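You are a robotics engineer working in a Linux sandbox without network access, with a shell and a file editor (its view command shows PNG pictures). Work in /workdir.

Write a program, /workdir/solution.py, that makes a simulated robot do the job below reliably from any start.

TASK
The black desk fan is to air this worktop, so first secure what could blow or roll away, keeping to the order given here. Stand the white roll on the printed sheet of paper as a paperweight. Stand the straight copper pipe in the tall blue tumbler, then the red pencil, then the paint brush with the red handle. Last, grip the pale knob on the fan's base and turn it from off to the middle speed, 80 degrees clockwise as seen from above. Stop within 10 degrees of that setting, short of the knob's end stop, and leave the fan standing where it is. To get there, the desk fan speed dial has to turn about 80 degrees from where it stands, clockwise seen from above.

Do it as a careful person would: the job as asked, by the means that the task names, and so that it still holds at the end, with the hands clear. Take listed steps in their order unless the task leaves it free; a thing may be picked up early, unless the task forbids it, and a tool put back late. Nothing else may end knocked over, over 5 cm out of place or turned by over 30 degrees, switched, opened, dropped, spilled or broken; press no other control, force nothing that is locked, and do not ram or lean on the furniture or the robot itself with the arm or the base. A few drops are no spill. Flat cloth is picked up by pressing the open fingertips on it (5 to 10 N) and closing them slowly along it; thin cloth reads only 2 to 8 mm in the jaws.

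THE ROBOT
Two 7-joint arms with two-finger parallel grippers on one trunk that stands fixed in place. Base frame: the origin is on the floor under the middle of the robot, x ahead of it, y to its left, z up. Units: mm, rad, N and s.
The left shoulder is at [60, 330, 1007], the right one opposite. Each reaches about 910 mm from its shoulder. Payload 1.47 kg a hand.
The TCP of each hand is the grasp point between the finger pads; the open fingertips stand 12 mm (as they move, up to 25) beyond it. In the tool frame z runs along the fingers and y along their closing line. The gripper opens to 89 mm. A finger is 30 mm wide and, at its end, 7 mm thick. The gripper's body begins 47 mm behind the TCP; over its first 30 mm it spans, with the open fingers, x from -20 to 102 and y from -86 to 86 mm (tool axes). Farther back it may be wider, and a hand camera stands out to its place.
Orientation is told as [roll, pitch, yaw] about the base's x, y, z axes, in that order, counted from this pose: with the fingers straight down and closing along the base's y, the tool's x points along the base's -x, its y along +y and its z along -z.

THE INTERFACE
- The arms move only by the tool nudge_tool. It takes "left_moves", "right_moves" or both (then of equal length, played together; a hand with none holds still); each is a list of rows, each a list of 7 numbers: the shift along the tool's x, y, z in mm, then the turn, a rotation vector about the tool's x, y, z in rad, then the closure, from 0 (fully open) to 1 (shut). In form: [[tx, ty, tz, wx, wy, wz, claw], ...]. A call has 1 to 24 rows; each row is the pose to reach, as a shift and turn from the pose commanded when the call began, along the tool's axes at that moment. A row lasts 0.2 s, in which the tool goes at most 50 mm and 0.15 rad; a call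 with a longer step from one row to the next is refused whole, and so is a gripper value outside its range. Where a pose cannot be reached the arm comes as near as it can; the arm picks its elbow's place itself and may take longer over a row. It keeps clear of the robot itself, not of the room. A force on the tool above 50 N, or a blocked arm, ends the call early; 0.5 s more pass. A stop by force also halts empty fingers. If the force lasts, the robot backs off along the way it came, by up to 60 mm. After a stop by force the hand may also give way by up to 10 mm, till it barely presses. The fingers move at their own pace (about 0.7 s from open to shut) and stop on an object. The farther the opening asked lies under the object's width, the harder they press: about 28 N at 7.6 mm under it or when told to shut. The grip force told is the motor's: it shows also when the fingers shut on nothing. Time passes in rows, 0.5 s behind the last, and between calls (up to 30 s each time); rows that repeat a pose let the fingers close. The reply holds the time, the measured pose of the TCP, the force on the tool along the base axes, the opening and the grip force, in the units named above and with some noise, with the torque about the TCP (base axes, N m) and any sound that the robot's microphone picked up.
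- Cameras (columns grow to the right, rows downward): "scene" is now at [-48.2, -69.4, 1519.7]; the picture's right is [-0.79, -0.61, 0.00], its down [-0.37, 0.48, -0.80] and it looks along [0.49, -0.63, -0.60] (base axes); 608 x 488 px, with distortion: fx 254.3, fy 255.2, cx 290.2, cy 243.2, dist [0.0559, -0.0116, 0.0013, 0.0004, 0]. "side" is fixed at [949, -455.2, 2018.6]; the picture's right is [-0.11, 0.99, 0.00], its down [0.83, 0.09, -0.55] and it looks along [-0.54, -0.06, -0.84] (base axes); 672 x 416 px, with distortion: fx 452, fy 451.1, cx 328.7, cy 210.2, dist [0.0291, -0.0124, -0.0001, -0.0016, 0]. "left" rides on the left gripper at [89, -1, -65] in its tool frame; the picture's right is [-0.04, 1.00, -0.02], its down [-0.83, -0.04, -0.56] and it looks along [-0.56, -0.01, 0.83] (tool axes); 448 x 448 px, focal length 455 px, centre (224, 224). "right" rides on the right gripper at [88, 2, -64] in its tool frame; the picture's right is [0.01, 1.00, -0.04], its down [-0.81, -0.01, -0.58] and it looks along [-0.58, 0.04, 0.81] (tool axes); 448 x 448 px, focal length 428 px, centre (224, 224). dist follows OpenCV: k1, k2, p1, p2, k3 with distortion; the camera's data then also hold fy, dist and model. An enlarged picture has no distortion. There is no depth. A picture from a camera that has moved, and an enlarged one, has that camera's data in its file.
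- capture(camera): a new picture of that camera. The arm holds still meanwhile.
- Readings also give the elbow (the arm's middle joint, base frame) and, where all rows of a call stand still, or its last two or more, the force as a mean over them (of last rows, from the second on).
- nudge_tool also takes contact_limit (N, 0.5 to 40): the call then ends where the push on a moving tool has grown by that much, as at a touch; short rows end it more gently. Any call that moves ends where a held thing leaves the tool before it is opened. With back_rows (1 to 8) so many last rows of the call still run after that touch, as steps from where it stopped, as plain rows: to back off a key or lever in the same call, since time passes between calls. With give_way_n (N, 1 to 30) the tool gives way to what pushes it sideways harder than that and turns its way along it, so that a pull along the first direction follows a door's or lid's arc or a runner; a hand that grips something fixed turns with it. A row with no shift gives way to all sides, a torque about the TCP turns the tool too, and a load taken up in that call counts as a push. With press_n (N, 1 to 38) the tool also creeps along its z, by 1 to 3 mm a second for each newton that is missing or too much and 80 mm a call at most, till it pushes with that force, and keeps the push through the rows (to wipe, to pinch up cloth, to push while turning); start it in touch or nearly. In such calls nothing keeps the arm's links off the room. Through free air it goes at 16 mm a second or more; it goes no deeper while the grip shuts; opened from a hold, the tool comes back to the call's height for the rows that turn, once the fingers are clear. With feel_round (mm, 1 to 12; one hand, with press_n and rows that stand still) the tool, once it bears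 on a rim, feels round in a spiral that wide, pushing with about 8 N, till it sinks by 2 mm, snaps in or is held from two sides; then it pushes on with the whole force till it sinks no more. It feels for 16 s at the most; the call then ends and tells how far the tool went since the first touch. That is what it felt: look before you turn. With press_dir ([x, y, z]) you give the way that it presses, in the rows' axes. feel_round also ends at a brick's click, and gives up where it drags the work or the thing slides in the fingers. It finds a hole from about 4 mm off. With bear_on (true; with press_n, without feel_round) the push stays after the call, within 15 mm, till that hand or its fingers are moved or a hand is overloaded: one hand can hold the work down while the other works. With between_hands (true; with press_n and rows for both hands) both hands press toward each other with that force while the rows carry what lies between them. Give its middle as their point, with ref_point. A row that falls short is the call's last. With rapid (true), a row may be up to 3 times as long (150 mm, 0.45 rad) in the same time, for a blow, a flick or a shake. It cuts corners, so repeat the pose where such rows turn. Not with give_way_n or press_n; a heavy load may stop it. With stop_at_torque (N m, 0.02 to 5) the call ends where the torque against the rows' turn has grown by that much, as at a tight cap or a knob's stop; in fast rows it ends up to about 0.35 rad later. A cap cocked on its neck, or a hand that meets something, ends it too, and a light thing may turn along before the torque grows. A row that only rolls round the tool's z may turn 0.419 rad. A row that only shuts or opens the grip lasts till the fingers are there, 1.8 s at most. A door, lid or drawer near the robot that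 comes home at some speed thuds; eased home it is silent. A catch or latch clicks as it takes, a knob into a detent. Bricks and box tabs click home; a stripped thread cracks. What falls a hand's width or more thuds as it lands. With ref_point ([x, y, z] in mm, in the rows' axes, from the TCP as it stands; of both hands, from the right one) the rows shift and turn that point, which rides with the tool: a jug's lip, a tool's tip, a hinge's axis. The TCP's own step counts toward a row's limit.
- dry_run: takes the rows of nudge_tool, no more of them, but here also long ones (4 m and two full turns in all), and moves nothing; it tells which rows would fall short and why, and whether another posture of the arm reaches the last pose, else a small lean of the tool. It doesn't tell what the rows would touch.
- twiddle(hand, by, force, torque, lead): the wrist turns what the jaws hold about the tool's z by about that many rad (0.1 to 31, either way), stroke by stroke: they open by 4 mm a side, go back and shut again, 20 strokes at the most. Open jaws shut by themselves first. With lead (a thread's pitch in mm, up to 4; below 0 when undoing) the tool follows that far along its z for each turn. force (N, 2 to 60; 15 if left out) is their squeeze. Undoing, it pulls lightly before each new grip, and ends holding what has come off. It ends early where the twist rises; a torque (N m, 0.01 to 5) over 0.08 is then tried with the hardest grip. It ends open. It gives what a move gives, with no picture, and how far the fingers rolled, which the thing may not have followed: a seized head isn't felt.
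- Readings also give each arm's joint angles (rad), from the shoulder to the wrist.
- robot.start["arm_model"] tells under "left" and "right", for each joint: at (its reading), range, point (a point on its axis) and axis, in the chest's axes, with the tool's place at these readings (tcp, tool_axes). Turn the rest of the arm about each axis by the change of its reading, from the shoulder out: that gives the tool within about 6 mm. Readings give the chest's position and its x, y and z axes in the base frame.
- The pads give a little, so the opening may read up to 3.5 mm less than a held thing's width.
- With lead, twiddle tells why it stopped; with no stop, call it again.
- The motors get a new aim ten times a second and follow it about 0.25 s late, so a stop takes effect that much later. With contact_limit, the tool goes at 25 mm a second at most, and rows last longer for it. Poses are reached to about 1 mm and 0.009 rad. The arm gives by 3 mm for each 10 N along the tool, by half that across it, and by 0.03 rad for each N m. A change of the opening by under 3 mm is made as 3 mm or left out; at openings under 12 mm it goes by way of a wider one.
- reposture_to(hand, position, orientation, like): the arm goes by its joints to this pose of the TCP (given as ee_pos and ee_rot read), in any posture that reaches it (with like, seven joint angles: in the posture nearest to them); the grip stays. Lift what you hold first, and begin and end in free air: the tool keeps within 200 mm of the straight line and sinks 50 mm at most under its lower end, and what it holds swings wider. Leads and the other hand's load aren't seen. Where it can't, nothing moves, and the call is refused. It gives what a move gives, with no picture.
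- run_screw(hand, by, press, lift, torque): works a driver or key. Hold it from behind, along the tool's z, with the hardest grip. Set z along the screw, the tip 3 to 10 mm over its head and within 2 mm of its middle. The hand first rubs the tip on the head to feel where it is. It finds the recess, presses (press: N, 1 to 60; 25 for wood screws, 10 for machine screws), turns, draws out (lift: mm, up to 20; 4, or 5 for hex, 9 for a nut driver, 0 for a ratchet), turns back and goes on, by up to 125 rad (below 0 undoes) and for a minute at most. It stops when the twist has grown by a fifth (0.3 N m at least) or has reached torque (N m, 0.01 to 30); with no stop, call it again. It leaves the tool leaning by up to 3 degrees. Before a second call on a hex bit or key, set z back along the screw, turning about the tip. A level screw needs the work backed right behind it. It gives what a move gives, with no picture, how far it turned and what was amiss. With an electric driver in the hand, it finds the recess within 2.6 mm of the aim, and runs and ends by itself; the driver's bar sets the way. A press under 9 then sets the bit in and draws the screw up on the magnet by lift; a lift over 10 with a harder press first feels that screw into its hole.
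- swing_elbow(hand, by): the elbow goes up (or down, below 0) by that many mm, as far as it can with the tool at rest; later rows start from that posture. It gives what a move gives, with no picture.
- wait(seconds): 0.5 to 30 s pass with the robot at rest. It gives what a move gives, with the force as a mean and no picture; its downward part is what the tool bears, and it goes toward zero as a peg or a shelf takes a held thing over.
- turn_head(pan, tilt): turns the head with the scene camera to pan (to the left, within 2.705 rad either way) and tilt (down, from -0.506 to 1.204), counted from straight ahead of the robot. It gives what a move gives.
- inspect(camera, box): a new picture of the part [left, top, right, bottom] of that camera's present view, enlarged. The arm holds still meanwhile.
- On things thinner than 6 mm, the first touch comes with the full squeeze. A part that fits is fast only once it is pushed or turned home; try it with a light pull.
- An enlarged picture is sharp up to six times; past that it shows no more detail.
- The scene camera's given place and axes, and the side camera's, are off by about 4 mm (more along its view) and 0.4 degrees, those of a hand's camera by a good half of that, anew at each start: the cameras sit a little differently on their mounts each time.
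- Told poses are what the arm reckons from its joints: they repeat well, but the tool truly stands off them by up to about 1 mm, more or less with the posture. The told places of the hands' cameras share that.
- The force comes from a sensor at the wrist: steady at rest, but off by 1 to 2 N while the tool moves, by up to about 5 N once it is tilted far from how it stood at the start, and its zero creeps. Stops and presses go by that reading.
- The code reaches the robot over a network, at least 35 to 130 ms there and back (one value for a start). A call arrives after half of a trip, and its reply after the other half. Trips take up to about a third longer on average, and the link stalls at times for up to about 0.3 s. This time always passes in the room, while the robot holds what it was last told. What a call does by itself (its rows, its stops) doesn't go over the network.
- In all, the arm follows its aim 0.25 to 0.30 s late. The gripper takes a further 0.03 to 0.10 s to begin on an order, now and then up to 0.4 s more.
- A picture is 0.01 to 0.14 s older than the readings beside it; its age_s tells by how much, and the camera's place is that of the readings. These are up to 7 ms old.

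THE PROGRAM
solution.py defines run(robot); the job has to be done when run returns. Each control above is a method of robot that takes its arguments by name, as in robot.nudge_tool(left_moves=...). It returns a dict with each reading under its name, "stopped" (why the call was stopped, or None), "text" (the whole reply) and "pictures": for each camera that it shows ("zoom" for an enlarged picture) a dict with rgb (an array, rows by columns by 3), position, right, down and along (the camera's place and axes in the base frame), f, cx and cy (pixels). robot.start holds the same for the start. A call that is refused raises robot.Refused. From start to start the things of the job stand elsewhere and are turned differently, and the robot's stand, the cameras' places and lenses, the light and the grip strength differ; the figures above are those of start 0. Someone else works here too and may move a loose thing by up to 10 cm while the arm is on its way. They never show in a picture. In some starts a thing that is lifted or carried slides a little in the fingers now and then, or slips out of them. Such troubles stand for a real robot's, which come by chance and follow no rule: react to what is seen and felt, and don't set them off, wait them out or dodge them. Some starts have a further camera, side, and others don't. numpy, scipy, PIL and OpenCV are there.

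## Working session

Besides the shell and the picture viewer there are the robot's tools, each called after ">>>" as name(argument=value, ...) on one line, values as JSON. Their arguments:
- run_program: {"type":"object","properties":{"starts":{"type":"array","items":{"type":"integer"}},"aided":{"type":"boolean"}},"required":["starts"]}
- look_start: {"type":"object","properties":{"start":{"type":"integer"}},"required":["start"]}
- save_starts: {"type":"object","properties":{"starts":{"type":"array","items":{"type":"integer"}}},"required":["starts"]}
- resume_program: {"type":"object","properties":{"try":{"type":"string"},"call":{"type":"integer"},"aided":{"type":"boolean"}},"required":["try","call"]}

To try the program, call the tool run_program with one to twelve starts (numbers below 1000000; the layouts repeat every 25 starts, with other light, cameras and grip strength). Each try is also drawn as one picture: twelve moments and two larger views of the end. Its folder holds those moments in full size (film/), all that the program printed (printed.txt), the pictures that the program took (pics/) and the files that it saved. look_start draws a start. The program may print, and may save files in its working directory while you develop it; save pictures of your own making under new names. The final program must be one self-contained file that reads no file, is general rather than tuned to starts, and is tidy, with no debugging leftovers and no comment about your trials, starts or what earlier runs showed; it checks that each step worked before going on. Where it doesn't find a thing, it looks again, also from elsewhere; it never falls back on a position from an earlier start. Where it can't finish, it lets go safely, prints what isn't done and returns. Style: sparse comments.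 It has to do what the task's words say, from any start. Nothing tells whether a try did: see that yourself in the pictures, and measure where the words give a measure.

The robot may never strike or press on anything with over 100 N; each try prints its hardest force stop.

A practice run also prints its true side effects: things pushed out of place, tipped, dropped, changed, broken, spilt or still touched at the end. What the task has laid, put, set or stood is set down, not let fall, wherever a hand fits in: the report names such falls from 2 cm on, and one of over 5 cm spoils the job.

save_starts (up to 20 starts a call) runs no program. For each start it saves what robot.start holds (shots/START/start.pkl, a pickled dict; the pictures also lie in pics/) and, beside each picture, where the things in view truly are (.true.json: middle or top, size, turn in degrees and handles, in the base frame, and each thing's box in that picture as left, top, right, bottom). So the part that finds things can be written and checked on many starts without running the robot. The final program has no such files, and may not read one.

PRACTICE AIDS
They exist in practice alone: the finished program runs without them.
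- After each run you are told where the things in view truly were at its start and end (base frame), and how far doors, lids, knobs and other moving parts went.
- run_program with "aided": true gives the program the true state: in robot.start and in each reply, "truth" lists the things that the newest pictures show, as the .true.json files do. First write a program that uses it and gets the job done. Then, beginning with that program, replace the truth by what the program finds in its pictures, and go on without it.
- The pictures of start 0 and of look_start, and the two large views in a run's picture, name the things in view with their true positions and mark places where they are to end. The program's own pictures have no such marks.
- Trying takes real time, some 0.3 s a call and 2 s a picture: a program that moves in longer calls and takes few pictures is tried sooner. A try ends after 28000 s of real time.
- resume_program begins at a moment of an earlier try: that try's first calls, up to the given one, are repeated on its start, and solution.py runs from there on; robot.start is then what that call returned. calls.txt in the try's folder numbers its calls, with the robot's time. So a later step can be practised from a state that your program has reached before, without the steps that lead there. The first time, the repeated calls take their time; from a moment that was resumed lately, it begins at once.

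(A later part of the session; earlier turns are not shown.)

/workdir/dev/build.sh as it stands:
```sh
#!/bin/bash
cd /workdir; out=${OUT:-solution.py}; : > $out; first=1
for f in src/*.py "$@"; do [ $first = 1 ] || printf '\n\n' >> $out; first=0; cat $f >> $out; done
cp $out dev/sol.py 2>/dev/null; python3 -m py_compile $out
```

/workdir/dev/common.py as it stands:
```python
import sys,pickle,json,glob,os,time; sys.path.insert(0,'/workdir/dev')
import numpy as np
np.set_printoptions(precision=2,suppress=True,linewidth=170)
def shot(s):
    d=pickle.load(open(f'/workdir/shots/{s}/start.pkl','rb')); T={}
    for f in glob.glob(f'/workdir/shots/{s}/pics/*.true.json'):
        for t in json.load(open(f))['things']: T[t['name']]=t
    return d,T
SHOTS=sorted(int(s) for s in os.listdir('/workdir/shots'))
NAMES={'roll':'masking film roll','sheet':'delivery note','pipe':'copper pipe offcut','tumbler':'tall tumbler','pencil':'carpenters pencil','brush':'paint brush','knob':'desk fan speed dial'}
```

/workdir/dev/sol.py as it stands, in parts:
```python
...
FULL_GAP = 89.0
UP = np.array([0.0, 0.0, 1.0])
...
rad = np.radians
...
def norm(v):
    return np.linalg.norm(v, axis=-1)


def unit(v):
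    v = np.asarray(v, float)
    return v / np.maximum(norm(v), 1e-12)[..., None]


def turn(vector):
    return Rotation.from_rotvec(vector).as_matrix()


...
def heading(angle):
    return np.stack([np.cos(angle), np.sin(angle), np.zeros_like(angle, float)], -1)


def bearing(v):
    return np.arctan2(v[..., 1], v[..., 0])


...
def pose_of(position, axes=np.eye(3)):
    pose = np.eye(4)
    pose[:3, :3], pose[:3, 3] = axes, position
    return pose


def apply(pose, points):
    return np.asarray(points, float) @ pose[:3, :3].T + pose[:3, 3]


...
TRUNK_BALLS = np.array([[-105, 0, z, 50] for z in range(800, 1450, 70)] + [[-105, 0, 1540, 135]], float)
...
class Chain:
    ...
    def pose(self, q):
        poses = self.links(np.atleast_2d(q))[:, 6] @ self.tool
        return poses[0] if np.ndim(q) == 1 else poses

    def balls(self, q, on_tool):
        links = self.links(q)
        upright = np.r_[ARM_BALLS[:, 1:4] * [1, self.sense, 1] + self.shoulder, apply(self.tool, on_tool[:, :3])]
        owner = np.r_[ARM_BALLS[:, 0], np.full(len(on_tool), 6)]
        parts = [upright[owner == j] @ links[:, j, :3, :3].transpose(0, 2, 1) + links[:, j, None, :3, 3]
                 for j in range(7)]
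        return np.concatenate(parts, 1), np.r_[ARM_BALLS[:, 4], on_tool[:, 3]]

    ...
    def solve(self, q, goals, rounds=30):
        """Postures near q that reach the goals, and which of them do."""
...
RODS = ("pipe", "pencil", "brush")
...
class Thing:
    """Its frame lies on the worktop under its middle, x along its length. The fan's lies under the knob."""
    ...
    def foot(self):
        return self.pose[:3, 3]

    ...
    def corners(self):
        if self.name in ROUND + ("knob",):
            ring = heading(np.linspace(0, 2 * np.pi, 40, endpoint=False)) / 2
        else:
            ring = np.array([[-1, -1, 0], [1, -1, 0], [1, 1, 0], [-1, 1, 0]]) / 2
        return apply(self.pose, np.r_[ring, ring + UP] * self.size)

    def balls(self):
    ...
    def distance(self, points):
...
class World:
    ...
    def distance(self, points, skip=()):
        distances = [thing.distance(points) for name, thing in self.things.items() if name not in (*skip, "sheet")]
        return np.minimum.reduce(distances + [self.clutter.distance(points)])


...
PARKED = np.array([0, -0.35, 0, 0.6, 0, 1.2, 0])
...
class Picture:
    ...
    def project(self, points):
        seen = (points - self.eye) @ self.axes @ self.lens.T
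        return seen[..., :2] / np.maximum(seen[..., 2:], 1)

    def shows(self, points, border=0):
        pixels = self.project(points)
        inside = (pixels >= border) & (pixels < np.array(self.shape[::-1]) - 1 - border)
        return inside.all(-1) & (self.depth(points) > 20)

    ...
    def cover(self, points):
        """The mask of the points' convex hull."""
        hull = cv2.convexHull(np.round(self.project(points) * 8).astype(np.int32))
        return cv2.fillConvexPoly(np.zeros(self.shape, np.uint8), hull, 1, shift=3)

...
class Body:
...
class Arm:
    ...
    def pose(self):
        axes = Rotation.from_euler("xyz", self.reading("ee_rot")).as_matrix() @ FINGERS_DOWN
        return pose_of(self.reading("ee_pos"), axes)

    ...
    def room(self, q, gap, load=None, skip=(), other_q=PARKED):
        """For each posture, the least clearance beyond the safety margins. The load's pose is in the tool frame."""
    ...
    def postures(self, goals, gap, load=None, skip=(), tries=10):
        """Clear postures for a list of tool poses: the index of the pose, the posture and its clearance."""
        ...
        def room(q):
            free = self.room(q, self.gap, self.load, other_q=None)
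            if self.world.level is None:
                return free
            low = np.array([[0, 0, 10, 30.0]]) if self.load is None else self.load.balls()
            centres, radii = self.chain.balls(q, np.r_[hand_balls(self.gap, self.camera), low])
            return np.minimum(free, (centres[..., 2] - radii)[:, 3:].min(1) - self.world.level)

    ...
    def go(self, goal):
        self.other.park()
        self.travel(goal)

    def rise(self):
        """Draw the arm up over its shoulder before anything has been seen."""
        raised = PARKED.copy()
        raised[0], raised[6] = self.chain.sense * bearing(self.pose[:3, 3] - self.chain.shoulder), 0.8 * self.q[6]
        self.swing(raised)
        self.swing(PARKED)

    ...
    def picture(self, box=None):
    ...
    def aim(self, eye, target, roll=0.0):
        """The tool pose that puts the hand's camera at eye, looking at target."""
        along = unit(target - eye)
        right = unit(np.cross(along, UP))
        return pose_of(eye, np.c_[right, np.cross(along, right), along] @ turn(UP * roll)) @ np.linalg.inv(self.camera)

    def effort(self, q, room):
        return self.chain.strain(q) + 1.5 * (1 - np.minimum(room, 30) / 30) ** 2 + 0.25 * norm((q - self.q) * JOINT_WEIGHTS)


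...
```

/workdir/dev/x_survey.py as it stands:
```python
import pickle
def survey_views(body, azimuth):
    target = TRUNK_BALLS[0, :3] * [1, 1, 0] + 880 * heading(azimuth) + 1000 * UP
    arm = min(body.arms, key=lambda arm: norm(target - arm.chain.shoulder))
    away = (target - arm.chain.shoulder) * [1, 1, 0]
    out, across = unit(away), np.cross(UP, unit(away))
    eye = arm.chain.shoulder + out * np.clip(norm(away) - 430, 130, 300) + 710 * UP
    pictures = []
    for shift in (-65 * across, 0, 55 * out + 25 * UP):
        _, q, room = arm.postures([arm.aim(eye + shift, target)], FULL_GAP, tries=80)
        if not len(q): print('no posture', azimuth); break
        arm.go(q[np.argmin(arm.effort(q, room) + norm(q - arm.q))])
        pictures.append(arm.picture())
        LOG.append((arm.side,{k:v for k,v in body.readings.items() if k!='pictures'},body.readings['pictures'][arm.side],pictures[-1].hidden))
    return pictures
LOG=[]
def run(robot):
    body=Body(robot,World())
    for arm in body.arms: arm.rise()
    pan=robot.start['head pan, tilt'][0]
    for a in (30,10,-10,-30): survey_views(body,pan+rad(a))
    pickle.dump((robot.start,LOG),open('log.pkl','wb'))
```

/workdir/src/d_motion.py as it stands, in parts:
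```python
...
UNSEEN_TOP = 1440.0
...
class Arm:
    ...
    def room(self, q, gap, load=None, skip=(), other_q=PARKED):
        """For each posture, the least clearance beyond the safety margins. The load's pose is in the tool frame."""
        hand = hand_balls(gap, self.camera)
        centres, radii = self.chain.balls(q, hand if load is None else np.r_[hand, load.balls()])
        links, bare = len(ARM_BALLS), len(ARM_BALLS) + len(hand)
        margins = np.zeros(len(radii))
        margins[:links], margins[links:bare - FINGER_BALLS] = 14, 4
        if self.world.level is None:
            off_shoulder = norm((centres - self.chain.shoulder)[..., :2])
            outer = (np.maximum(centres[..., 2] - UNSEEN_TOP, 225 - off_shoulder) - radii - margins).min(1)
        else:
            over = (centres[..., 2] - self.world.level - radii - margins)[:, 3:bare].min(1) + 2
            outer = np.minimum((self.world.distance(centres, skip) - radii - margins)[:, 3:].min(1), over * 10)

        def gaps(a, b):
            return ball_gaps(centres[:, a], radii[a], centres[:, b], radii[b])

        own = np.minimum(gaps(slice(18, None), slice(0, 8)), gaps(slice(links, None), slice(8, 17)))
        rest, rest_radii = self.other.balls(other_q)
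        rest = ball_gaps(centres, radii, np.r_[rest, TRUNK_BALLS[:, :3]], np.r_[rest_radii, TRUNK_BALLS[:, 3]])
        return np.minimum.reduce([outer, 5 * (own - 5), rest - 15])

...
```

```bash
cd /workdir; sed -i 's/+ 710 \* UP/+ 625 * UP/; s/55 \* out + 25 \* UP/50 * out + 15 * UP/' dev/x_survey.py; sed -i 's/225 - off_shoulder/235 - off_shoulder/' src/d_motion.py; dev/build.sh dev/x_survey.py; cd dev; python3 - <<'E'
from fake import *
for s in SHOTS[:40]:
    d,T=shot(s); f=Fake(d); t=time.time(); sol.run(f)
    print((s,f.n,float(round(sum(np.abs(a-b).max() for _,a,b in f.way),1))),end=' ')
print(f.way[-1])
E
rm -f log.pkl
```

```text
no posture -0.3874012244017012Traceback (most recent call last):
  File "<stdin>", line 3, in <module>
  File "/workdir/dev/sol.py", line 569, in run
    for a in (30,10,-10,-30): survey_views(body,pan+rad(a))
                              ~~~~~~~~~~~~^^^^^^^^^^^^^^^^^
  File "/workdir/dev/sol.py", line 560, in survey_views
    arm.go(q[np.argmin(arm.effort(q, room) + norm(q - arm.q))])
    ~~~~~~^^^^^^^^^^^^^^^^^^^^^^^^^^^^^^^^^^^^^^^^^^^^^^^^^^^^^
  File "/workdir/dev/sol.py", line 490, in go
    self.travel(goal)
    ~~~~~~~~~~~^^^^^^
  File "/workdir/dev/sol.py", line 481, in travel
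    for q in self.route(goal):
             ~~~~~~~~~~^^^^^^
  File "/workdir/dev/sol.py", line 465, in route
    raise Trouble("no clear way for the arm")
sol.Trouble: no clear way for the arm
```

```bash
cd /workdir/dev; python3 - <<'E'
from fake import *
d,T=shot(0); f=Fake(d); body=Body(f,World())
for a in body.arms: a.rise()
arm=body.arms[1]
print(arm.room(PARKED[None],89))
for r in (130,200,300,350):
  for h in (600,625,650):
    eye=arm.chain.shoulder+[r,0,h]; tg=arm.chain.shoulder+[r+430,0,0]
    q,ok=arm.chain.solve(np.array([[0,-.3,0,1,0,1.3,0]]),arm.aim(eye,tg),60)
    c,rr=arm.balls(q[0]); v=np.maximum(c[:,2]-1440,235-norm((c-arm.chain.shoulder)[:,:2]))-rr
    print(r,h,q[0],ok,arm.room(q,89),v.argmin(),v.min().round())
E
```

```text
[44.07]
130 600 [ 0.01 -1.09 -0.    1.71  0.03  1.27  0.  ] [ True] [-84.4] 13 -70.0
130 625 [ 0.01 -0.99 -0.    1.56  0.03  1.35  0.01] [ True] [-73.88] 13 -60.0
130 650 [ 0.01 -0.89 -0.01  1.38  0.03  1.44  0.01] [ True] [-60.59] 13 -47.0
200 600 [ 0.01 -0.97 -0.01  1.76  0.03  1.12 -0.  ] [ True] [-57.06] 11 -43.0
200 625 [ 0.01 -0.89 -0.01  1.6   0.03  1.2   0.  ] [ True] [-39.63] 11 -26.0
200 650 [ 0.01 -0.79 -0.01  1.43  0.03  1.3   0.  ] [ True] [-23.63] 13 -10.0
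300 600 [ 0.02 -0.76 -0.01  1.73  0.03  0.93 -0.01] [ True] [-12.57] 11 1.0
300 625 [ 0.02 -0.69 -0.01  1.58  0.03  1.03 -0.01] [ True] [4.44] 11 18.0
300 650 [ 0.01 -0.6  -0.01  1.41  0.03  1.13 -0.  ] [ True] [24.23] 11 38.0
350 600 [ 0.02 -0.64 -0.01  1.68  0.03  0.86 -0.01] [ True] [15.49] 11 29.0
350 625 [ 0.02 -0.57 -0.01  1.53  0.03  0.96 -0.01] [ True] [31.77] 11 46.0
350 650 [ 0.02 -0.49 -0.01  1.35  0.03  1.07 -0.01] [ True] [50.48] 11 64.0
```

```bash
cd /workdir; python3 - <<'E'
import re
p='src/d_motion.py'; s=open(p).read()
s=s.replace("""            off_shoulder = norm((centres - self.chain.shoulder)[..., :2])
            outer = (np.maximum(centres[..., 2] - UNSEEN_TOP, 235 - off_shoulder) - radii - margins).min(1)
""","""            x, y, _ = self.chain.shoulder
            off_trunk = np.hypot(centres[..., 0] - x, np.maximum(np.abs(centres[..., 1]) - abs(y), 0))
            outer = (np.maximum(centres[..., 2] - UNSEEN_TOP, 270 - off_trunk) - radii - margins).min(1)
""")
open(p,'w').write(s)
p='dev/x_survey.py'; s=open(p).read()
s=s.replace("130, 300) + 625","210, 320) + 655").replace("+ 1000 * UP","+ 1060 * UP")
open(p,'w').write(s)
E
dev/build.sh dev/x_survey.py; cd dev; python3 - <<'E'
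from fake import *
for s in SHOTS[:40]:
    d,T=shot(s); f=Fake(d); t=time.time()
    try: sol.run(f)
    except Trouble as e: print(e)
    print((s,f.n,float(round(sum(np.abs(a-b).max() for _,a,b in f.way),1))),end=' ')
print(f.way[-1])
E
rm -f log.pkl
```

```text
(0, 16, 9.5) (1, 16, 10.8) no posture 1.2145987755982988
(2, 15, 10.2) (3, 17, 10.4) no posture -0.9875987755982989
(4, 16, 11.0) no posture 1.2405987755982988
no posture 0.891532925199433
(5, 14, 8.7) (6, 16, 9.6) (7, 16, 9.7) no posture 1.2775987755982987
no posture 0.928532925199433
(8, 14, 8.6) (9, 17, 9.9) (10, 16, 9.8) (11, 17, 10.4) no posture 1.2325987755982988
no posture 0.8835329251994329
(12, 14, 9.2) no posture -1.1375329251994328
(13, 15, 8.7) (14, 17, 10.7) (15, 16, 10.4) no posture 1.1915987755982989
(16, 15, 10.6) (17, 16, 10.3) (18, 16, 9.3) (19, 17, 10.4) no posture 1.0365987755982988
(20, 16, 11.0) (21, 16, 10.4) no posture -0.9774670748005669
no posture -1.3265329251994329
(22, 14, 8.7) (23, 17, 10.8) (24, 17, 10.3) (25, 16, 9.1) no posture 1.0925987755982987
(26, 15, 9.7) no posture 0.9795987755982989
(27, 16, 10.9) (28, 17, 10.7) (29, 16, 10.6) no posture 1.130598775598299
no posture 0.781532925199433
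(30, 14, 8.9) no posture -0.8464670748005669
no posture -1.1955329251994329
no posture -1.5445987755982986
(31, 13, 8.7) (32, 16, 9.2) no posture 1.3335987755982988
no posture 0.984532925199433
(33, 14, 8.7) (34, 16, 9.5) (50, 16, 9.0) (75, 16, 9.8) no posture -0.916467074800567
no posture -1.265532925199433
(100, 14, 8.9) (1001, 17, 10.4) no posture 1.1135987755982988
no posture 0.7645329251994329
(5002, 14, 10.9) ('left', array([-1.15, -0.6 ,  0.3 ,  1.08,  1.1 ,  1.68, -0.42]), array([-1.36, -0.32,  0.73,  0.63,  0.91,  1.71, -0.22]))
```

```bash
cd /workdir; cat > dev/x_survey.py <<'E'
import pickle
def survey_views(body, azimuth):
    target = TRUNK_BALLS[0, :3] * [1, 1, 0] + 880 * heading(azimuth) + 1060 * UP
    arm = min(body.arms, key=lambda arm: norm(target - arm.chain.shoulder))
    away = (target - arm.chain.shoulder) * [1, 1, 0]
    out, across = unit(away), np.cross(UP, unit(away))
    for reach in np.clip(norm(away) - 430, 210, 320) + np.arange(0, 200, 40):
        eye = arm.chain.shoulder + reach * out + 655 * UP
        goals = [arm.aim(eye + shift, target) for shift in (35 * across, 55 * out + 15 * UP, -35 * across)]
        index, q, room = arm.postures(goals, FULL_GAP, tries=80)
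        if len(set(index)) == len(goals):
            break
    else:
        print('none'); return []
    pictures = []
    for k in range(len(goals)):
        arm.go(q[np.argmin(arm.effort(q, room) + norm(q - arm.q) + 99 * (index != k))])
        pictures.append(arm.picture())
        LOG.append((arm.side,{k:v for k,v in body.readings.items() if k!='pictures'},body.readings['pictures'][arm.side],pictures[-1].hidden))
    return pictures
LOG=[]
def run(robot):
    body=Body(robot,World())
    for arm in body.arms: arm.rise()
    pan=robot.start['head pan, tilt'][0]
    for a in (30,10,-10,-30): survey_views(body,pan+rad(a))
    pickle.dump((robot.start,LOG),open('log.pkl','wb'))
E
dev/build.sh dev/x_survey.py; cd dev; python3 - <<'E'
from fake import *
for s in SHOTS[:40]:
    d,T=shot(s); f=Fake(d); t=time.time()
    try: sol.run(f)
    except Trouble as e: print(e)
    print(f.n,end=' ')
E
rm -f log.pkl
```

```text
16 16 none
13 17 none
14 none
none
10 16 16 none
none
10 17 16 17 none
none
10 none
13 17 16 none
13 16 17 17 none
14 16 none
none
10 17 17 16 none
13 none
14 17 16 none
none
10 none
none
none
7 16 none
none
10 16 16 16 none
none
10 17 none
none
10 
```

>>> run_program(starts=[0,13,22,8,18,21,14,27], aided=true)

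```text
start 0: the program ran to its end; ended at 28 s after 28 calls; force stops 0; side effects: tape roll lies mostly off the cloth; picture: runs/008_start0/film.png
truly, at the start (base frame, mm): masking film roll middle [611.0, -704.0, 925.0], turned 55.0 degrees; delivery note middle [476.0, -1012.0, 877.0], its own corners [[488.0, -888.0, 876.0], [363.0, -959.0, 876.0], [464.0, -1137.0, 877.0], [590.0, -1065.0, 876.0]], 100% lying open; copper pipe offcut middle [508.0, -554.0, 883.0], turned 60.0 degrees; tall tumbler middle [284.0, -940.0, 964.0], turned -14.0 degrees; carpenters pencil middle [385.0, -666.0, 880.0], turned 172.0 degrees; paint brush middle [629.0, -831.0, 884.0], turned -39.0 degrees; desk fan speed dial middle [102.0, -1070.0, 922.0], turned to 0.0 degrees (shut 0.0, open 120.0)
truly, at the end (base frame, mm): masking film roll middle [611.0, -704.0, 925.0], turned 55.0 degrees; delivery note middle [476.0, -1012.0, 877.0], its own corners [[488.0, -888.0, 876.0], [363.0, -959.0, 876.0], [464.0, -1137.0, 877.0], [590.0, -1065.0, 876.0]], 100% lying open; copper pipe offcut middle [508.0, -554.0, 883.0], turned 60.0 degrees; tall tumbler middle [284.0, -940.0, 964.0], turned -14.0 degrees; carpenters pencil middle [385.0, -666.0, 880.0], turned 172.0 degrees; paint brush middle [629.0, -831.0, 884.0], turned -39.0 degrees; desk fan speed dial middle [102.0, -1070.0, 922.0], turned to 0.0 degrees (shut 0.0, open 120.0)
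truly, parts that move: desk fan speed dial turns from 0 (shut) to 120 (open) degrees: 0 at the start, 0 to 0 on the way, 0 at the end

start 13: the program ran to its end; ended at 22 s after 22 calls; force stops 0; side effects: tape roll lies mostly off the cloth; picture: runs/008_start13/film.png
truly, at the start (base frame, mm): masking film roll middle [753.0, -810.0, 906.0], turned 93.0 degrees; delivery note middle [387.0, -833.0, 858.0], its own corners [[491.0, -769.0, 858.0], [362.0, -714.0, 858.0], [284.0, -897.0, 858.0], [413.0, -951.0, 858.0]], 100% lying open; copper pipe offcut middle [703.0, -666.0, 865.0], turned 88.0 degrees; tall tumbler middle [427.0, -666.0, 943.0], turned 36.0 degrees; carpenters pencil middle [616.0, -629.0, 861.0], turned -55.0 degrees; paint brush middle [638.0, -901.0, 866.0], turned -99.0 degrees; desk fan speed dial middle [76.0, -578.0, 903.0], turned to 0.0 degrees (shut 0.0, open 120.0); desk fan vanes middle [86.0, -603.0, 1108.0], turned to 0.0 degrees (shut 0.0, open 180.0); desk fan middle [101.0, -640.0, 1046.0], turned -159.0 degrees
truly, at the end (base frame, mm): masking film roll middle [753.0, -810.0, 906.0], turned 93.0 degrees; delivery note middle [387.0, -833.0, 858.0], its own corners [[491.0, -769.0, 858.0], [362.0, -714.0, 858.0], [284.0, -897.0, 858.0], [413.0, -951.0, 858.0]], 100% lying open; copper pipe offcut middle [703.0, -666.0, 865.0], turned 88.0 degrees; tall tumbler middle [427.0, -666.0, 943.0], turned 36.0 degrees; carpenters pencil middle [616.0, -629.0, 861.0], turned -55.0 degrees; paint brush middle [638.0, -901.0, 866.0], turned -99.0 degrees; desk fan speed dial middle [76.0, -578.0, 903.0], turned to 0.0 degrees (shut 0.0, open 120.0)
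truly, parts that move: desk fan speed dial turns from 0 (shut) to 120 (open) degrees: 0 at the start, 0 to 0 on the way, 0 at the end; desk fan vanes turns from 0 (shut) to 180 (open) degrees: 0 at the start, 0 to 0 on the way, 0 at the end
none

start 22: the program ran to its end; ended at 19 s after 16 calls; force stops 0; side effects: tape roll lies mostly off the cloth; picture: runs/008_start22/film.png
truly, at the start (base frame, mm): masking film roll middle [701.0, -878.0, 952.0], turned -11.0 degrees; delivery note middle [422.0, -1048.0, 905.0], its own corners [[436.0, -920.0, 905.0], [306.0, -992.0, 905.0], [408.0, -1176.0, 905.0], [537.0, -1104.0, 905.0]], 100% lying open; copper pipe offcut middle [303.0, -845.0, 912.0], turned 38.0 degrees; tall tumbler middle [162.0, -881.0, 995.0], turned 134.0 degrees; carpenters pencil middle [420.0, -577.0, 908.0], turned 106.0 degrees; paint brush middle [545.0, -861.0, 913.0], turned 135.0 degrees; desk fan speed dial middle [11.0, -1135.0, 952.0], turned to 0.0 degrees (shut 0.0, open 120.0)
truly, at the end (base frame, mm): masking film roll middle [701.0, -878.0, 952.0], turned -11.0 degrees; delivery note middle [422.0, -1048.0, 905.0], its own corners [[436.0, -920.0, 905.0], [306.0, -992.0, 905.0], [408.0, -1176.0, 905.0], [537.0, -1104.0, 905.0]], 100% lying open; copper pipe offcut middle [303.0, -845.0, 912.0], turned 38.0 degrees; tall tumbler middle [162.0, -881.0, 995.0], turned 134.0 degrees; carpenters pencil middle [420.0, -577.0, 908.0], turned 106.0 degrees; paint brush middle [545.0, -861.0, 913.0], turned 135.0 degrees; desk fan speed dial middle [11.0, -1135.0, 952.0], turned to 0.0 degrees (shut 0.0, open 120.0)
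truly, parts that move: desk fan speed dial turns from 0 (shut) to 120 (open) degrees: 0 at the start, 0 to 0 on the way, 0 at the end
none
none

start 8: the program ran to its end; ended at 17 s after 16 calls; force stops 0; side effects: tape roll lies mostly off the cloth; picture: runs/008_start8/film.png
truly, at the start (base frame, mm): masking film roll middle [768.0, 848.0, 944.0], turned -151.0 degrees; delivery note middle [778.0, 519.0, 897.0], its own corners [[697.0, 619.0, 897.0], [657.0, 476.0, 897.0], [859.0, 419.0, 897.0], [899.0, 561.0, 897.0]], 100% lying open; copper pipe offcut middle [674.0, 634.0, 904.0], turned 11.0 degrees; tall tumbler middle [540.0, 832.0, 987.0], turned -95.0 degrees; carpenters pencil middle [477.0, 877.0, 900.0], turned 87.0 degrees; paint brush middle [740.0, 739.0, 905.0], turned -176.0 degrees; desk fan speed dial middle [539.0, 193.0, 944.0], turned to 0.0 degrees (shut 0.0, open 120.0); desk fan vanes middle [565.0, 204.0, 1162.0], turned to 0.0 degrees (shut 0.0, open 180.0); desk fan middle [604.0, 220.0, 1096.0], turned -68.0 degrees
truly, at the end (base frame, mm): masking film roll middle [768.0, 848.0, 944.0], turned -151.0 degrees; delivery note middle [778.0, 519.0, 897.0], its own corners [[697.0, 619.0, 897.0], [657.0, 476.0, 897.0], [859.0, 419.0, 897.0], [899.0, 561.0, 897.0]], 100% lying open; copper pipe offcut middle [674.0, 634.0, 904.0], turned 11.0 degrees; tall tumbler middle [540.0, 832.0, 987.0], turned -95.0 degrees; carpenters pencil middle [477.0, 877.0, 900.0], turned 87.0 degrees; paint brush middle [740.0, 739.0, 905.0], turned -176.0 degrees; desk fan speed dial middle [539.0, 193.0, 944.0], turned to 0.0 degrees (shut 0.0, open 120.0)
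truly, parts that move: desk fan speed dial turns from 0 (shut) to 120 (open) degrees: 0 at the start, 0 to 0 on the way, 0 at the end; desk fan vanes turns from 0 (shut) to 180 (open) degrees: 0 at the start, 0 to 0 on the way, 0 at the end
none
none

start 18: the program ran to its end; ended at 27 s after 29 calls; force stops 0; side effects: tape roll lies mostly off the cloth; picture: runs/008_start18/film.png
truly, at the start (base frame, mm): masking film roll middle [155.0, 915.0, 876.0], turned -159.0 degrees; delivery note middle [459.0, 956.0, 829.0], its own corners [[361.0, 889.0, 829.0], [489.0, 840.0, 829.0], [558.0, 1022.0, 829.0], [430.0, 1071.0, 829.0]], 100% lying open; copper pipe offcut middle [362.0, 667.0, 836.0], turned 167.0 degrees; tall tumbler middle [534.0, 656.0, 912.0], turned 73.0 degrees; carpenters pencil middle [262.0, 785.0, 832.0], turned -8.0 degrees; paint brush middle [256.0, 940.0, 837.0], turned -91.0 degrees; desk fan speed dial middle [736.0, 702.0, 873.0], turned to 0.0 degrees (shut 0.0, open 120.0); drink shaker lid middle [-8.0, 808.0, 1006.0], turned -109.0 degrees; drink shaker middle [-8.0, 808.0, 904.0], turned -109.0 degrees
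truly, at the end (base frame, mm): masking film roll middle [155.0, 915.0, 876.0], turned -159.0 degrees; delivery note middle [459.0, 956.0, 829.0], its own corners [[361.0, 889.0, 829.0], [489.0, 840.0, 829.0], [558.0, 1022.0, 829.0], [430.0, 1071.0, 829.0]], 100% lying open; copper pipe offcut middle [362.0, 667.0, 836.0], turned 167.0 degrees; tall tumbler middle [534.0, 656.0, 912.0], turned 73.0 degrees; carpenters pencil middle [262.0, 785.0, 832.0], turned -8.0 degrees; paint brush middle [256.0, 940.0, 837.0], turned -91.0 degrees; desk fan speed dial middle [736.0, 702.0, 873.0], turned to 0.0 degrees (shut 0.0, open 120.0)
truly, parts that move: desk fan speed dial turns from 0 (shut) to 120 (open) degrees: 0 at the start, 0 to 0 on the way, 0 at the end

start 21: the program ran to its end; ended at 27 s after 28 calls; force stops 0; side effects: tape roll lies mostly off the cloth; picture: runs/008_start21/film.png
truly, at the start (base frame, mm): masking film roll middle [560.0, 845.0, 1021.0], turned 54.0 degrees; delivery note middle [727.0, 516.0, 969.0], its own corners [[591.0, 541.0, 969.0], [657.0, 396.0, 969.0], [862.0, 490.0, 969.0], [796.0, 635.0, 969.0]], 100% lying open; copper pipe offcut middle [237.0, 602.0, 977.0], turned 153.0 degrees; tall tumbler middle [512.0, 240.0, 1066.0], turned 144.0 degrees; carpenters pencil middle [367.0, 448.0, 973.0], turned 153.0 degrees; paint brush middle [492.0, 625.0, 978.0], turned -127.0 degrees; desk fan speed dial middle [793.0, 72.0, 1020.0], turned to 0.0 degrees (shut 0.0, open 120.0)
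truly, at the end (base frame, mm): masking film roll middle [560.0, 845.0, 1021.0], turned 54.0 degrees; delivery note middle [727.0, 516.0, 969.0], its own corners [[591.0, 541.0, 969.0], [657.0, 396.0, 969.0], [862.0, 490.0, 969.0], [796.0, 635.0, 969.0]], 100% lying open; copper pipe offcut middle [237.0, 602.0, 977.0], turned 153.0 degrees; tall tumbler middle [512.0, 240.0, 1066.0], turned 144.0 degrees; carpenters pencil middle [367.0, 448.0, 973.0], turned 153.0 degrees; paint brush middle [492.0, 625.0, 978.0], turned -127.0 degrees; desk fan speed dial middle [793.0, 72.0, 1020.0], turned to 0.0 degrees (shut 0.0, open 120.0)
truly, parts that move: desk fan speed dial turns from 0 (shut) to 120 (open) degrees: 0 at the start, 0 to 0 on the way, 0 at the end

start 14: the program ran to its end; ended at 29 s after 29 calls; force stops 0; side effects: tape roll lies mostly off the cloth; picture: runs/008_start14/film.png
truly, at the start (base frame, mm): masking film roll middle [810.0, 182.0, 977.0], turned 90.0 degrees; delivery note middle [827.0, -141.0, 927.0], its own corners [[757.0, -27.0, 927.0], [697.0, -168.0, 927.0], [896.0, -254.0, 928.0], [957.0, -114.0, 927.0]], 100% lying open; copper pipe offcut middle [644.0, 107.0, 935.0], turned 66.0 degrees; tall tumbler middle [615.0, -250.0, 1020.0], turned -158.0 degrees; carpenters pencil middle [490.0, 124.0, 931.0], turned -66.0 degrees; paint brush middle [820.0, 87.0, 936.0], turned 177.0 degrees; desk fan speed dial middle [545.0, -444.0, 976.0], turned to 0.0 degrees (shut 0.0, open 120.0); desk fan vanes middle [575.0, -443.0, 1201.0], turned to 0.0 degrees (shut 0.0, open 180.0)
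truly, at the end (base frame, mm): masking film roll middle [810.0, 182.0, 977.0], turned 90.0 degrees; delivery note middle [827.0, -141.0, 927.0], its own corners [[757.0, -27.0, 927.0], [697.0, -168.0, 927.0], [896.0, -254.0, 928.0], [957.0, -114.0, 927.0]], 100% lying open; copper pipe offcut middle [644.0, 107.0, 935.0], turned 66.0 degrees; tall tumbler middle [615.0, -250.0, 1020.0], turned -158.0 degrees; carpenters pencil middle [490.0, 124.0, 931.0], turned -66.0 degrees; paint brush middle [820.0, 87.0, 936.0], turned 177.0 degrees; desk fan speed dial middle [545.0, -444.0, 976.0], turned to 0.0 degrees (shut 0.0, open 120.0)
truly, parts that move: desk fan speed dial turns from 0 (shut) to 120 (open) degrees: 0 at the start, 0 to 0 on the way, 0 at the end; desk fan vanes turns from 0 (shut) to 180 (open) degrees: 0 at the start, 0 to 0 on the way, 0 at the end

start 27: the program ran to its end; ended at 29 s after 23 calls; force stops 0; side effects: tape roll lies mostly off the cloth; picture: runs/008_start27/film.png
truly, at the start (base frame, mm): masking film roll middle [423.0, 774.0, 1000.0], turned -128.0 degrees; delivery note middle [734.0, 540.0, 950.0], its own corners [[600.0, 560.0, 950.0], [670.0, 420.0, 950.0], [869.0, 520.0, 950.0], [798.0, 660.0, 950.0]], 100% lying open; copper pipe offcut middle [477.0, 468.0, 957.0], turned -21.0 degrees; tall tumbler middle [300.0, 536.0, 1045.0], turned -173.0 degrees; carpenters pencil middle [573.0, 563.0, 953.0], turned 38.0 degrees; paint brush middle [534.0, 752.0, 958.0], turned 36.0 degrees; desk fan speed dial middle [769.0, 140.0, 1000.0], turned to 0.0 degrees (shut 0.0, open 120.0)
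truly, at the end (base frame, mm): masking film roll middle [423.0, 774.0, 1000.0], turned -128.0 degrees; delivery note middle [734.0, 540.0, 950.0], its own corners [[600.0, 560.0, 950.0], [670.0, 420.0, 950.0], [869.0, 520.0, 950.0], [798.0, 660.0, 950.0]], 100% lying open; copper pipe offcut middle [477.0, 468.0, 957.0], turned -21.0 degrees; tall tumbler middle [300.0, 536.0, 1045.0], turned -173.0 degrees; carpenters pencil middle [573.0, 563.0, 953.0], turned 38.0 degrees; paint brush middle [534.0, 752.0, 958.0], turned 36.0 degrees; desk fan speed dial middle [769.0, 140.0, 1000.0], turned to 0.0 degrees (shut 0.0, open 120.0)
truly, parts that move: desk fan speed dial turns from 0 (shut) to 120 (open) degrees: 0 at the start, 0 to 0 on the way, 0 at the end
none
```

```bash
cd /workdir
cat > src/e_stereo.py <<'E'
# ---------------------------------------------------------------- depth from pairs of pictures

def pixel_grid(picture):
    return np.indices(picture.shape)[::-1].reshape(2, -1).T


def stereo_depth(a, b, nearest=190.0):
    """The depth of each pixel of a, or nan."""
    x = unit(b.eye - a.eye)
    y = unit(np.cross(a.axes[:, 2], x))
    axes, f = np.c_[x, y, np.cross(x, y)], a.f
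    span = int(f * norm(b.eye - a.eye) / nearest) // 16 * 16 + 16
    rays = a.rays(pixel_grid(a)) @ axes
    flat = f * rays[:, :2] / rays[:, 2:]
    centre = [span, 0] - flat.min(0)
    lens = np.array([[f, 0, centre[0]], [0, f, centre[1]], [0, 0, 1]])
    size = tuple(int(v) + 2 for v in flat.max(0) + centre)
    pair = [cv2.warpPerspective(cv2.GaussianBlur(p.rgb, (0, 0), 0.7), lens @ axes.T @ p.axes @ np.linalg.inv(p.lens), size)
            for p in (a, b)]
    matcher = cv2.StereoSGBM_create(0, span, 5, P1=300, P2=2400, disp12MaxDiff=1, preFilterCap=63, uniquenessRatio=8,
                                    speckleWindowSize=40, speckleRange=1, mode=cv2.STEREO_SGBM_MODE_HH)
    columns, rows = np.round(flat + centre).astype(int).T
    disparity = matcher.compute(*pair)[rows, columns] / 16
    return f * norm(b.eye - a.eye) / np.where(disparity > 1, disparity, np.nan) / rays[:, 2]


def cloud_of(pictures):
    """The points on which both other pictures agree with the middle one."""
    before, middle, after = pictures
    first, second = stereo_depth(middle, before), stereo_depth(middle, after)
    good = (np.abs(first - second) < 0.025 * first) & (middle.hidden.ravel() == 0)
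    return (middle.eye + middle.rays(pixel_grid(middle)) * (first + second)[:, None] / 2)[good], good
E
dev/build.sh; cat >> dev/common.py <<'E'
def survey_log(path):
    import sol
    st,L=pickle.load(open(path,'rb'))[:2]; P=[]; T={t['name']:t for t in st.get('truth',[])}
    for side,rd,data,hid in L:
        p=sol.Picture(data); p.hidden=hid; p.side=side; p.rd=rd; P.append(p)
        T.update({t['name']:t for t in rd.get('truth',[])})
    return st,P,T
E
cd dev; python3 - <<'E'
from common import *
from sol import *
rows=[]
for s in (0,21,14):
    st,P,T=survey_log(f'../runs/008_start{s}/log.pkl'); z0=T['tall tumbler']['foot_top_z'][0]; ims=[]; al=[]
    for k in range(0,len(P),3):
        t=time.time(); c,g=cloud_of(P[k:k+3]); h=c[:,2]-z0; m=np.abs(h)<25; print(s,round(time.time()-t,1),g.mean().round(2),np.median(h[m]).round(1),h[m].std().round(1))
        im=np.zeros((448*448,3),np.uint8); im[g]=cv2.applyColorMap(np.clip((h+60)/2,0,255).astype(np.uint8)[:,None],cv2.COLORMAP_TURBO)[:,0]
        ims.append(cv2.addWeighted(im.reshape(448,448,3),.55,P[k+1].rgb[...,::-1],.7,0)); al.append(c)
    c=np.concatenate(al); c=c[np.argsort(c[:,2])]; mid=np.array(T['delivery note']['centre']); ij=((mid-c)[:,:2]/3.5+224).astype(int); ok=((ij>=0)&(ij<448)).all(1)
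    im=np.zeros((448,448,3),np.uint8); im[ij[ok,0],ij[ok,1]]=cv2.applyColorMap(np.clip((c[ok,2]-z0+60)/2,0,255).astype(np.uint8)[:,None],cv2.COLORMAP_TURBO)[:,0]
    rows.append(np.hstack(ims+[im]))
cv2.imwrite('../pics/m.png',cv2.resize(np.vstack(rows),None,fx=.85,fy=.85,interpolation=cv2.INTER_AREA))
E
```

```text
0 1.3 0.14 2.7 6.7
0 1.0 0.34 2.3 6.1
0 1.0 0.52 0.8 6.4
0 1.1 0.29 8.3 6.4
21 1.1 0.46 -2.2 5.4
21 1.1 0.73 -5.4 5.0
21 1.2 0.61 -5.7 6.4
21 1.3 0.47 -8.3 8.7
14 1.3 0.57 5.2 5.5
14 1.6 0.69 1.2 5.2
14 1.5 0.63 8.7 5.2
14 1.3 0.53 8.8 5.6
```

View /workdir/pics/m.png

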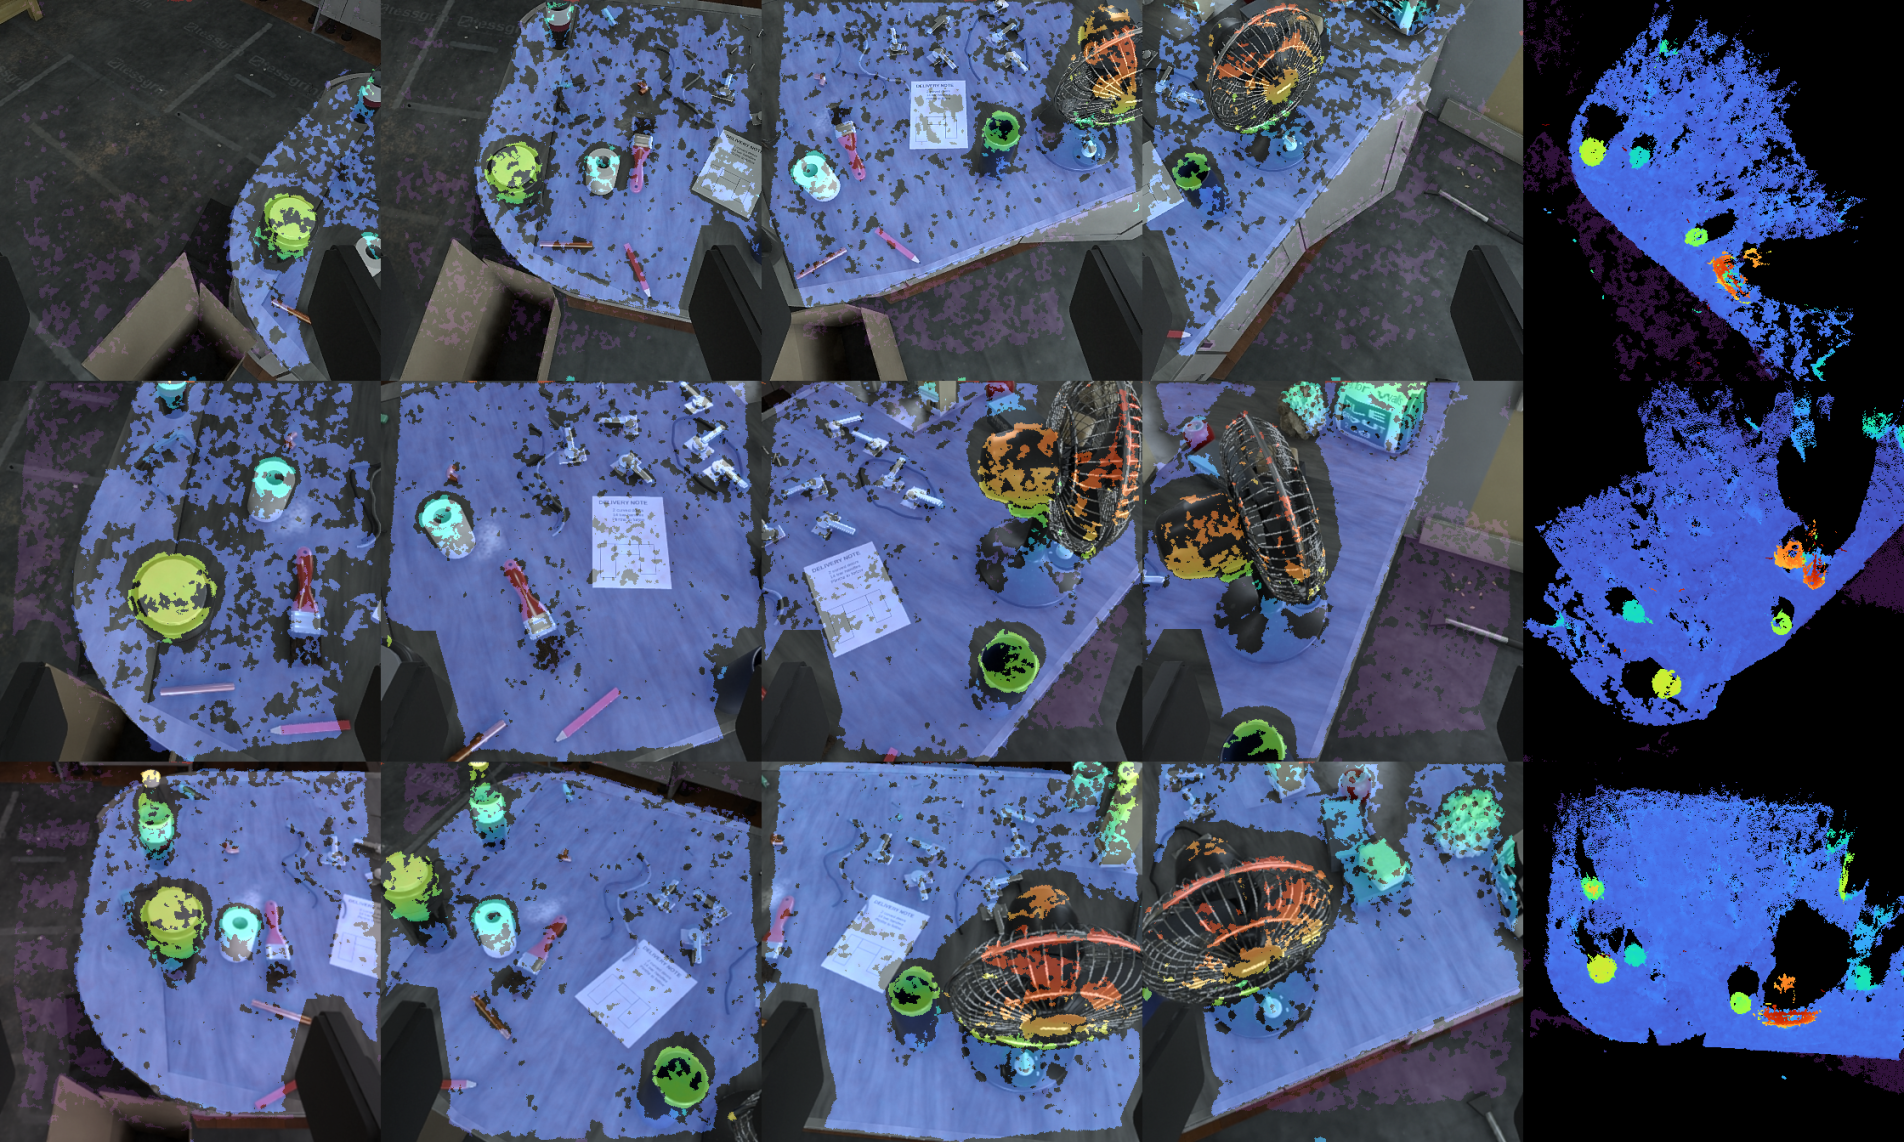

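```bash
cd /workdir
cat >> dev/common.py <<'E'
def true_things(T):
    import sol
    z=T['tall tumbler']['foot_top_z'][0] if 'tall tumbler' in T else T['paint brush']['foot_top_z'][0]; out={}
    for k,n in NAMES.items():
        if n not in T: continue
        t=T[n]; c=np.array([*t['centre'][:2],z])
        if k=='sheet':
            C=np.array(t['own_corners']); e=C[2]-C[1]; size=[sol.norm(e),sol.norm(C[1]-C[0]),0.5]; yaw=sol.bearing(e)
        elif k=='knob':
            s=(t['centre'][2]-z)/47; c[2]=t['pivot'][2]; size=[29*s,29*s,22*s]; yaw=0
        else: size=t['size']; yaw=np.radians(t['yaw'])+(np.pi if k=='brush' else 0)
        out[k]=sol.Thing(k,sol.pose_of(c,sol.turn(sol.UP*yaw)),np.array(size,float))
    return z,out
E
cd dev; python3 - <<'E'
from common import *
from sol import *
S={}
def add(p,z,th):
    c=(th['sheet'].foot+th['pipe'].foot)/2; reg=p.cover(c+heading(np.arange(12.))*250)&(1-p.hidden)
    if reg.sum()<3000: return
    g=np.median(p.rgb[reg>0],0); rel=p.rgb/g; S.setdefault('grey',[]).append([g.mean(),g[0]/g[1],g[2]/g[1],0,0])
    for k,t in th.items():
        if k=='brush': t=Thing(k,t.pose@pose_of([50,0,0]),np.array([80,10,14.]))
        elif k in RODS: t=Thing(k,t.pose@pose_of([0,0,t.size[2]*.4]),t.size*[.6,.5,.3])
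        else: t=replace(t,size=t.size*.8)
        if not p.shows(t.corners()).all(): continue
        m=p.cover(t.corners())>0
        if (p.hidden[m]>0).any(): continue
        if k in RODS:
            m2=cv2.dilate(m.astype(np.uint8),np.ones((11,11)))>0; v=rel[m2]; v=v[np.argsort(v[:,1]+v[:,2]-2*v[:,0])[:m.sum()]]
            if np.median(v[:,0]/v[:,2])<1.2: continue
        elif k=='knob':
            m2=cv2.dilate(m.astype(np.uint8),np.ones((7,7)))>0; v=rel[m2]; v=v[np.argsort(-v[:,1])[:m.sum()]]
        else: v=rel[m]
        v=np.maximum(v,.01)
        S.setdefault(k,[]).append(np.median(np.c_[v.mean(1),v[:,0]/v[:,1],v[:,2]/v[:,1],(v[:,1]-v[:,2])/np.maximum(v[:,0]-v.min(1),.05),1-v.min(1)/v.max(1)],0))
for mode in (0,1):
    S={}
    if mode:
      for s in SHOTS:
        d,T=shot(s); z,th=true_things(T); D=d['pictures']['side']; p=Picture(D); p.rgb=cv2.undistort(p.rgb,p.lens,D['dist'])
        if len(th)==7: add(p,z,th)
    else:
      for s in (0,13,22,8,18,21,14,27):
        st,P,T=survey_log(f'../runs/008_start{s}/log.pkl'); z,th=true_things(T)
        for p in P: add(p,z,th)
    print('L r/g b/g hue sat  (pct 0,5,50,95,100)')
    for k,v in S.items(): print(k,len(v),*np.percentile(v,[0,5,50,95,100],axis=0).T[:5 if k in RODS else 3])
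E
```

```text
L r/g b/g hue sat  (pct 0,5,50,95,100)
grey 68 [ 60.33  70.35  92.5  110.55 189.67] [0.9  0.93 0.96 1.05 1.05] [0.94 0.94 0.99 1.05 1.14]
roll 39 [2.06 2.08 2.36 2.6  2.63] [0.98 0.99 0.99 1.01 1.01] [0.95 0.98 1.01 1.03 1.03]
sheet 31 [2.05 2.06 2.25 2.45 2.47] [0.98 0.98 0.99 1.   1.01] [0.99 0.99 1.02 1.04 1.04]
pipe 37 [1.01 1.03 1.3  1.6  1.65] [1.47 1.47 1.58 1.74 1.77] [0.57 0.57 0.63 0.76 0.77] [0.3  0.3  0.39 0.45 0.45] [0.5  0.51 0.6  0.64 0.67]
pencil 31 [1.33 1.33 1.44 1.55 1.56] [2.2  2.23 2.4  2.63 2.63] [0.95 0.96 1.15 1.18 1.19] [-0.12 -0.12 -0.11  0.03  0.03] [0.54 0.55 0.58 0.62 0.62]
brush 39 [0.94 0.95 1.11 1.22 1.23] [2.44 2.45 2.62 3.09 3.17] [0.81 0.81 0.94 1.08 1.09] [-0.05 -0.05  0.03  0.1   0.11] [0.59 0.6  0.64 0.69 0.69]
tumbler 27 [0.12 0.14 0.57 0.73 0.82] [0.66 0.74 0.82 0.87 0.88] [1.43 1.46 1.67 2.15 2.18]
knob 34 [0.89 0.98 2.   2.92 3.16] [0.98 0.98 0.99 1.03 1.07] [0.89 0.91 1.03 1.05 1.06]
L r/g b/g hue sat  (pct 0,5,50,95,100)
grey 40 [ 52.33  55.55  73.83  97.35 109.33] [0.89 0.94 1.   1.09 1.17] [0.86 0.9  1.   1.08 1.08]
roll 40 [0.9  1.2  2.39 2.99 3.14] [0.98 0.98 0.99 1.01 1.02] [0.94 0.96 1.   1.03 1.04]
sheet 40 [1.83 1.9  2.41 2.62 2.66] [0.96 0.97 0.99 1.   1.01] [0.94 0.97 1.01 1.03 1.05]
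pipe 40 [0.9  1.   1.31 1.95 2.08] [1.31 1.35 1.53 1.66 1.78] [0.61 0.63 0.7  0.79 0.83] [0.29 0.31 0.36 0.43 0.46] [0.37 0.41 0.54 0.61 0.62]
tumbler 40 [0.26 0.3  0.61 0.87 0.94] [0.66 0.69 0.8  0.89 0.97] [1.1  1.37 1.64 1.9  2.02]
pencil 40 [1.06 1.24 1.43 1.65 1.75] [1.36 1.62 2.21 2.51 2.6 ] [0.92 0.96 1.1  1.24 1.32] [-0.23 -0.2  -0.08  0.04  0.07] [0.26 0.38 0.55 0.6  0.62]
brush 40 [0.82 0.89 1.11 1.28 1.3 ] [1.38 2.08 2.61 3.01 3.19] [0.69 0.74 1.02 1.2  1.24] [-0.15 -0.13 -0.01  0.13  0.14] [0.3  0.52 0.63 0.71 0.77]
knob 40 [1.11 1.33 1.99 2.77 2.86] [0.95 0.96 0.98 1.   1.01] [0.98 1.   1.03 1.06 1.08]
```

```bash
cd /workdir
cd dev; python3 - <<'E'
from common import *
from sol import *
from PIL import Image
def pic(f):
    d=json.load(open(f+'.json')); d['rgb']=np.array(Image.open(f+'.png').convert('RGB')); return Picture(d)
def draw(p,th):
    px=pixel_grid(p); r=unit(p.rays(px)); t=np.zeros(len(r))
    for i in range(40): t+=np.clip(th.distance(p.eye+r*t[:,None]),0,300)
    m=(th.distance(p.eye+r*t[:,None])<.7)&((p.eye+r*t[:,None])[:,2]>th.foot[2]); D=np.where(m,t,0).reshape(p.shape).astype(np.float32)
    e=cv2.morphologyEx(D,cv2.MORPH_GRADIENT,np.ones((2,2)))>12; im=(255*(p.rgb/255.)**.6).astype(np.uint8); im[e]=[0,255,0]; return cv2.resize(im,None,fx=500/im.shape[0],fy=500/im.shape[0])
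f3=Thing('fan',pose_of([567,-385,860],turn(UP*rad(-171))),np.ones(3)*384); f4=Thing('fan',pose_of([602,-852,838],turn(UP*rad(-174))),np.ones(3)*370)
a=np.hstack([draw(pic('../runs/003_start3/pics/001_zoom'),f3)[:,150:550],draw(pic('../runs/003_start3/pics/002_zoom'),f3)[:,:600],draw(pic('../runs/006_start4/pics/022_right'),f4)])
rows=[]
for f,c,yaw,z in (('004',[780,118],2,872),('003',[488,-63],150,866)):
    p=pic(f'../runs/003_start3/pics/{f}_zoom'); g=np.mgrid[-35:35:1/3,-125:125:1/3]; P=apply(pose_of([*c,z],turn(UP*rad(yaw))),np.stack([g[1],g[0],0*g[0]],-1)); uv=p.project(P).astype(np.float32)
    im=cv2.remap(p.rgb,uv,None,1); im[:8,15::30]=255; rows.append(im)
b=np.hstack(rows); cv2.imwrite('../pics/m.png',np.vstack([a,b[:,:1500]])[...,::-1])
E
```

```text
(no output)
```

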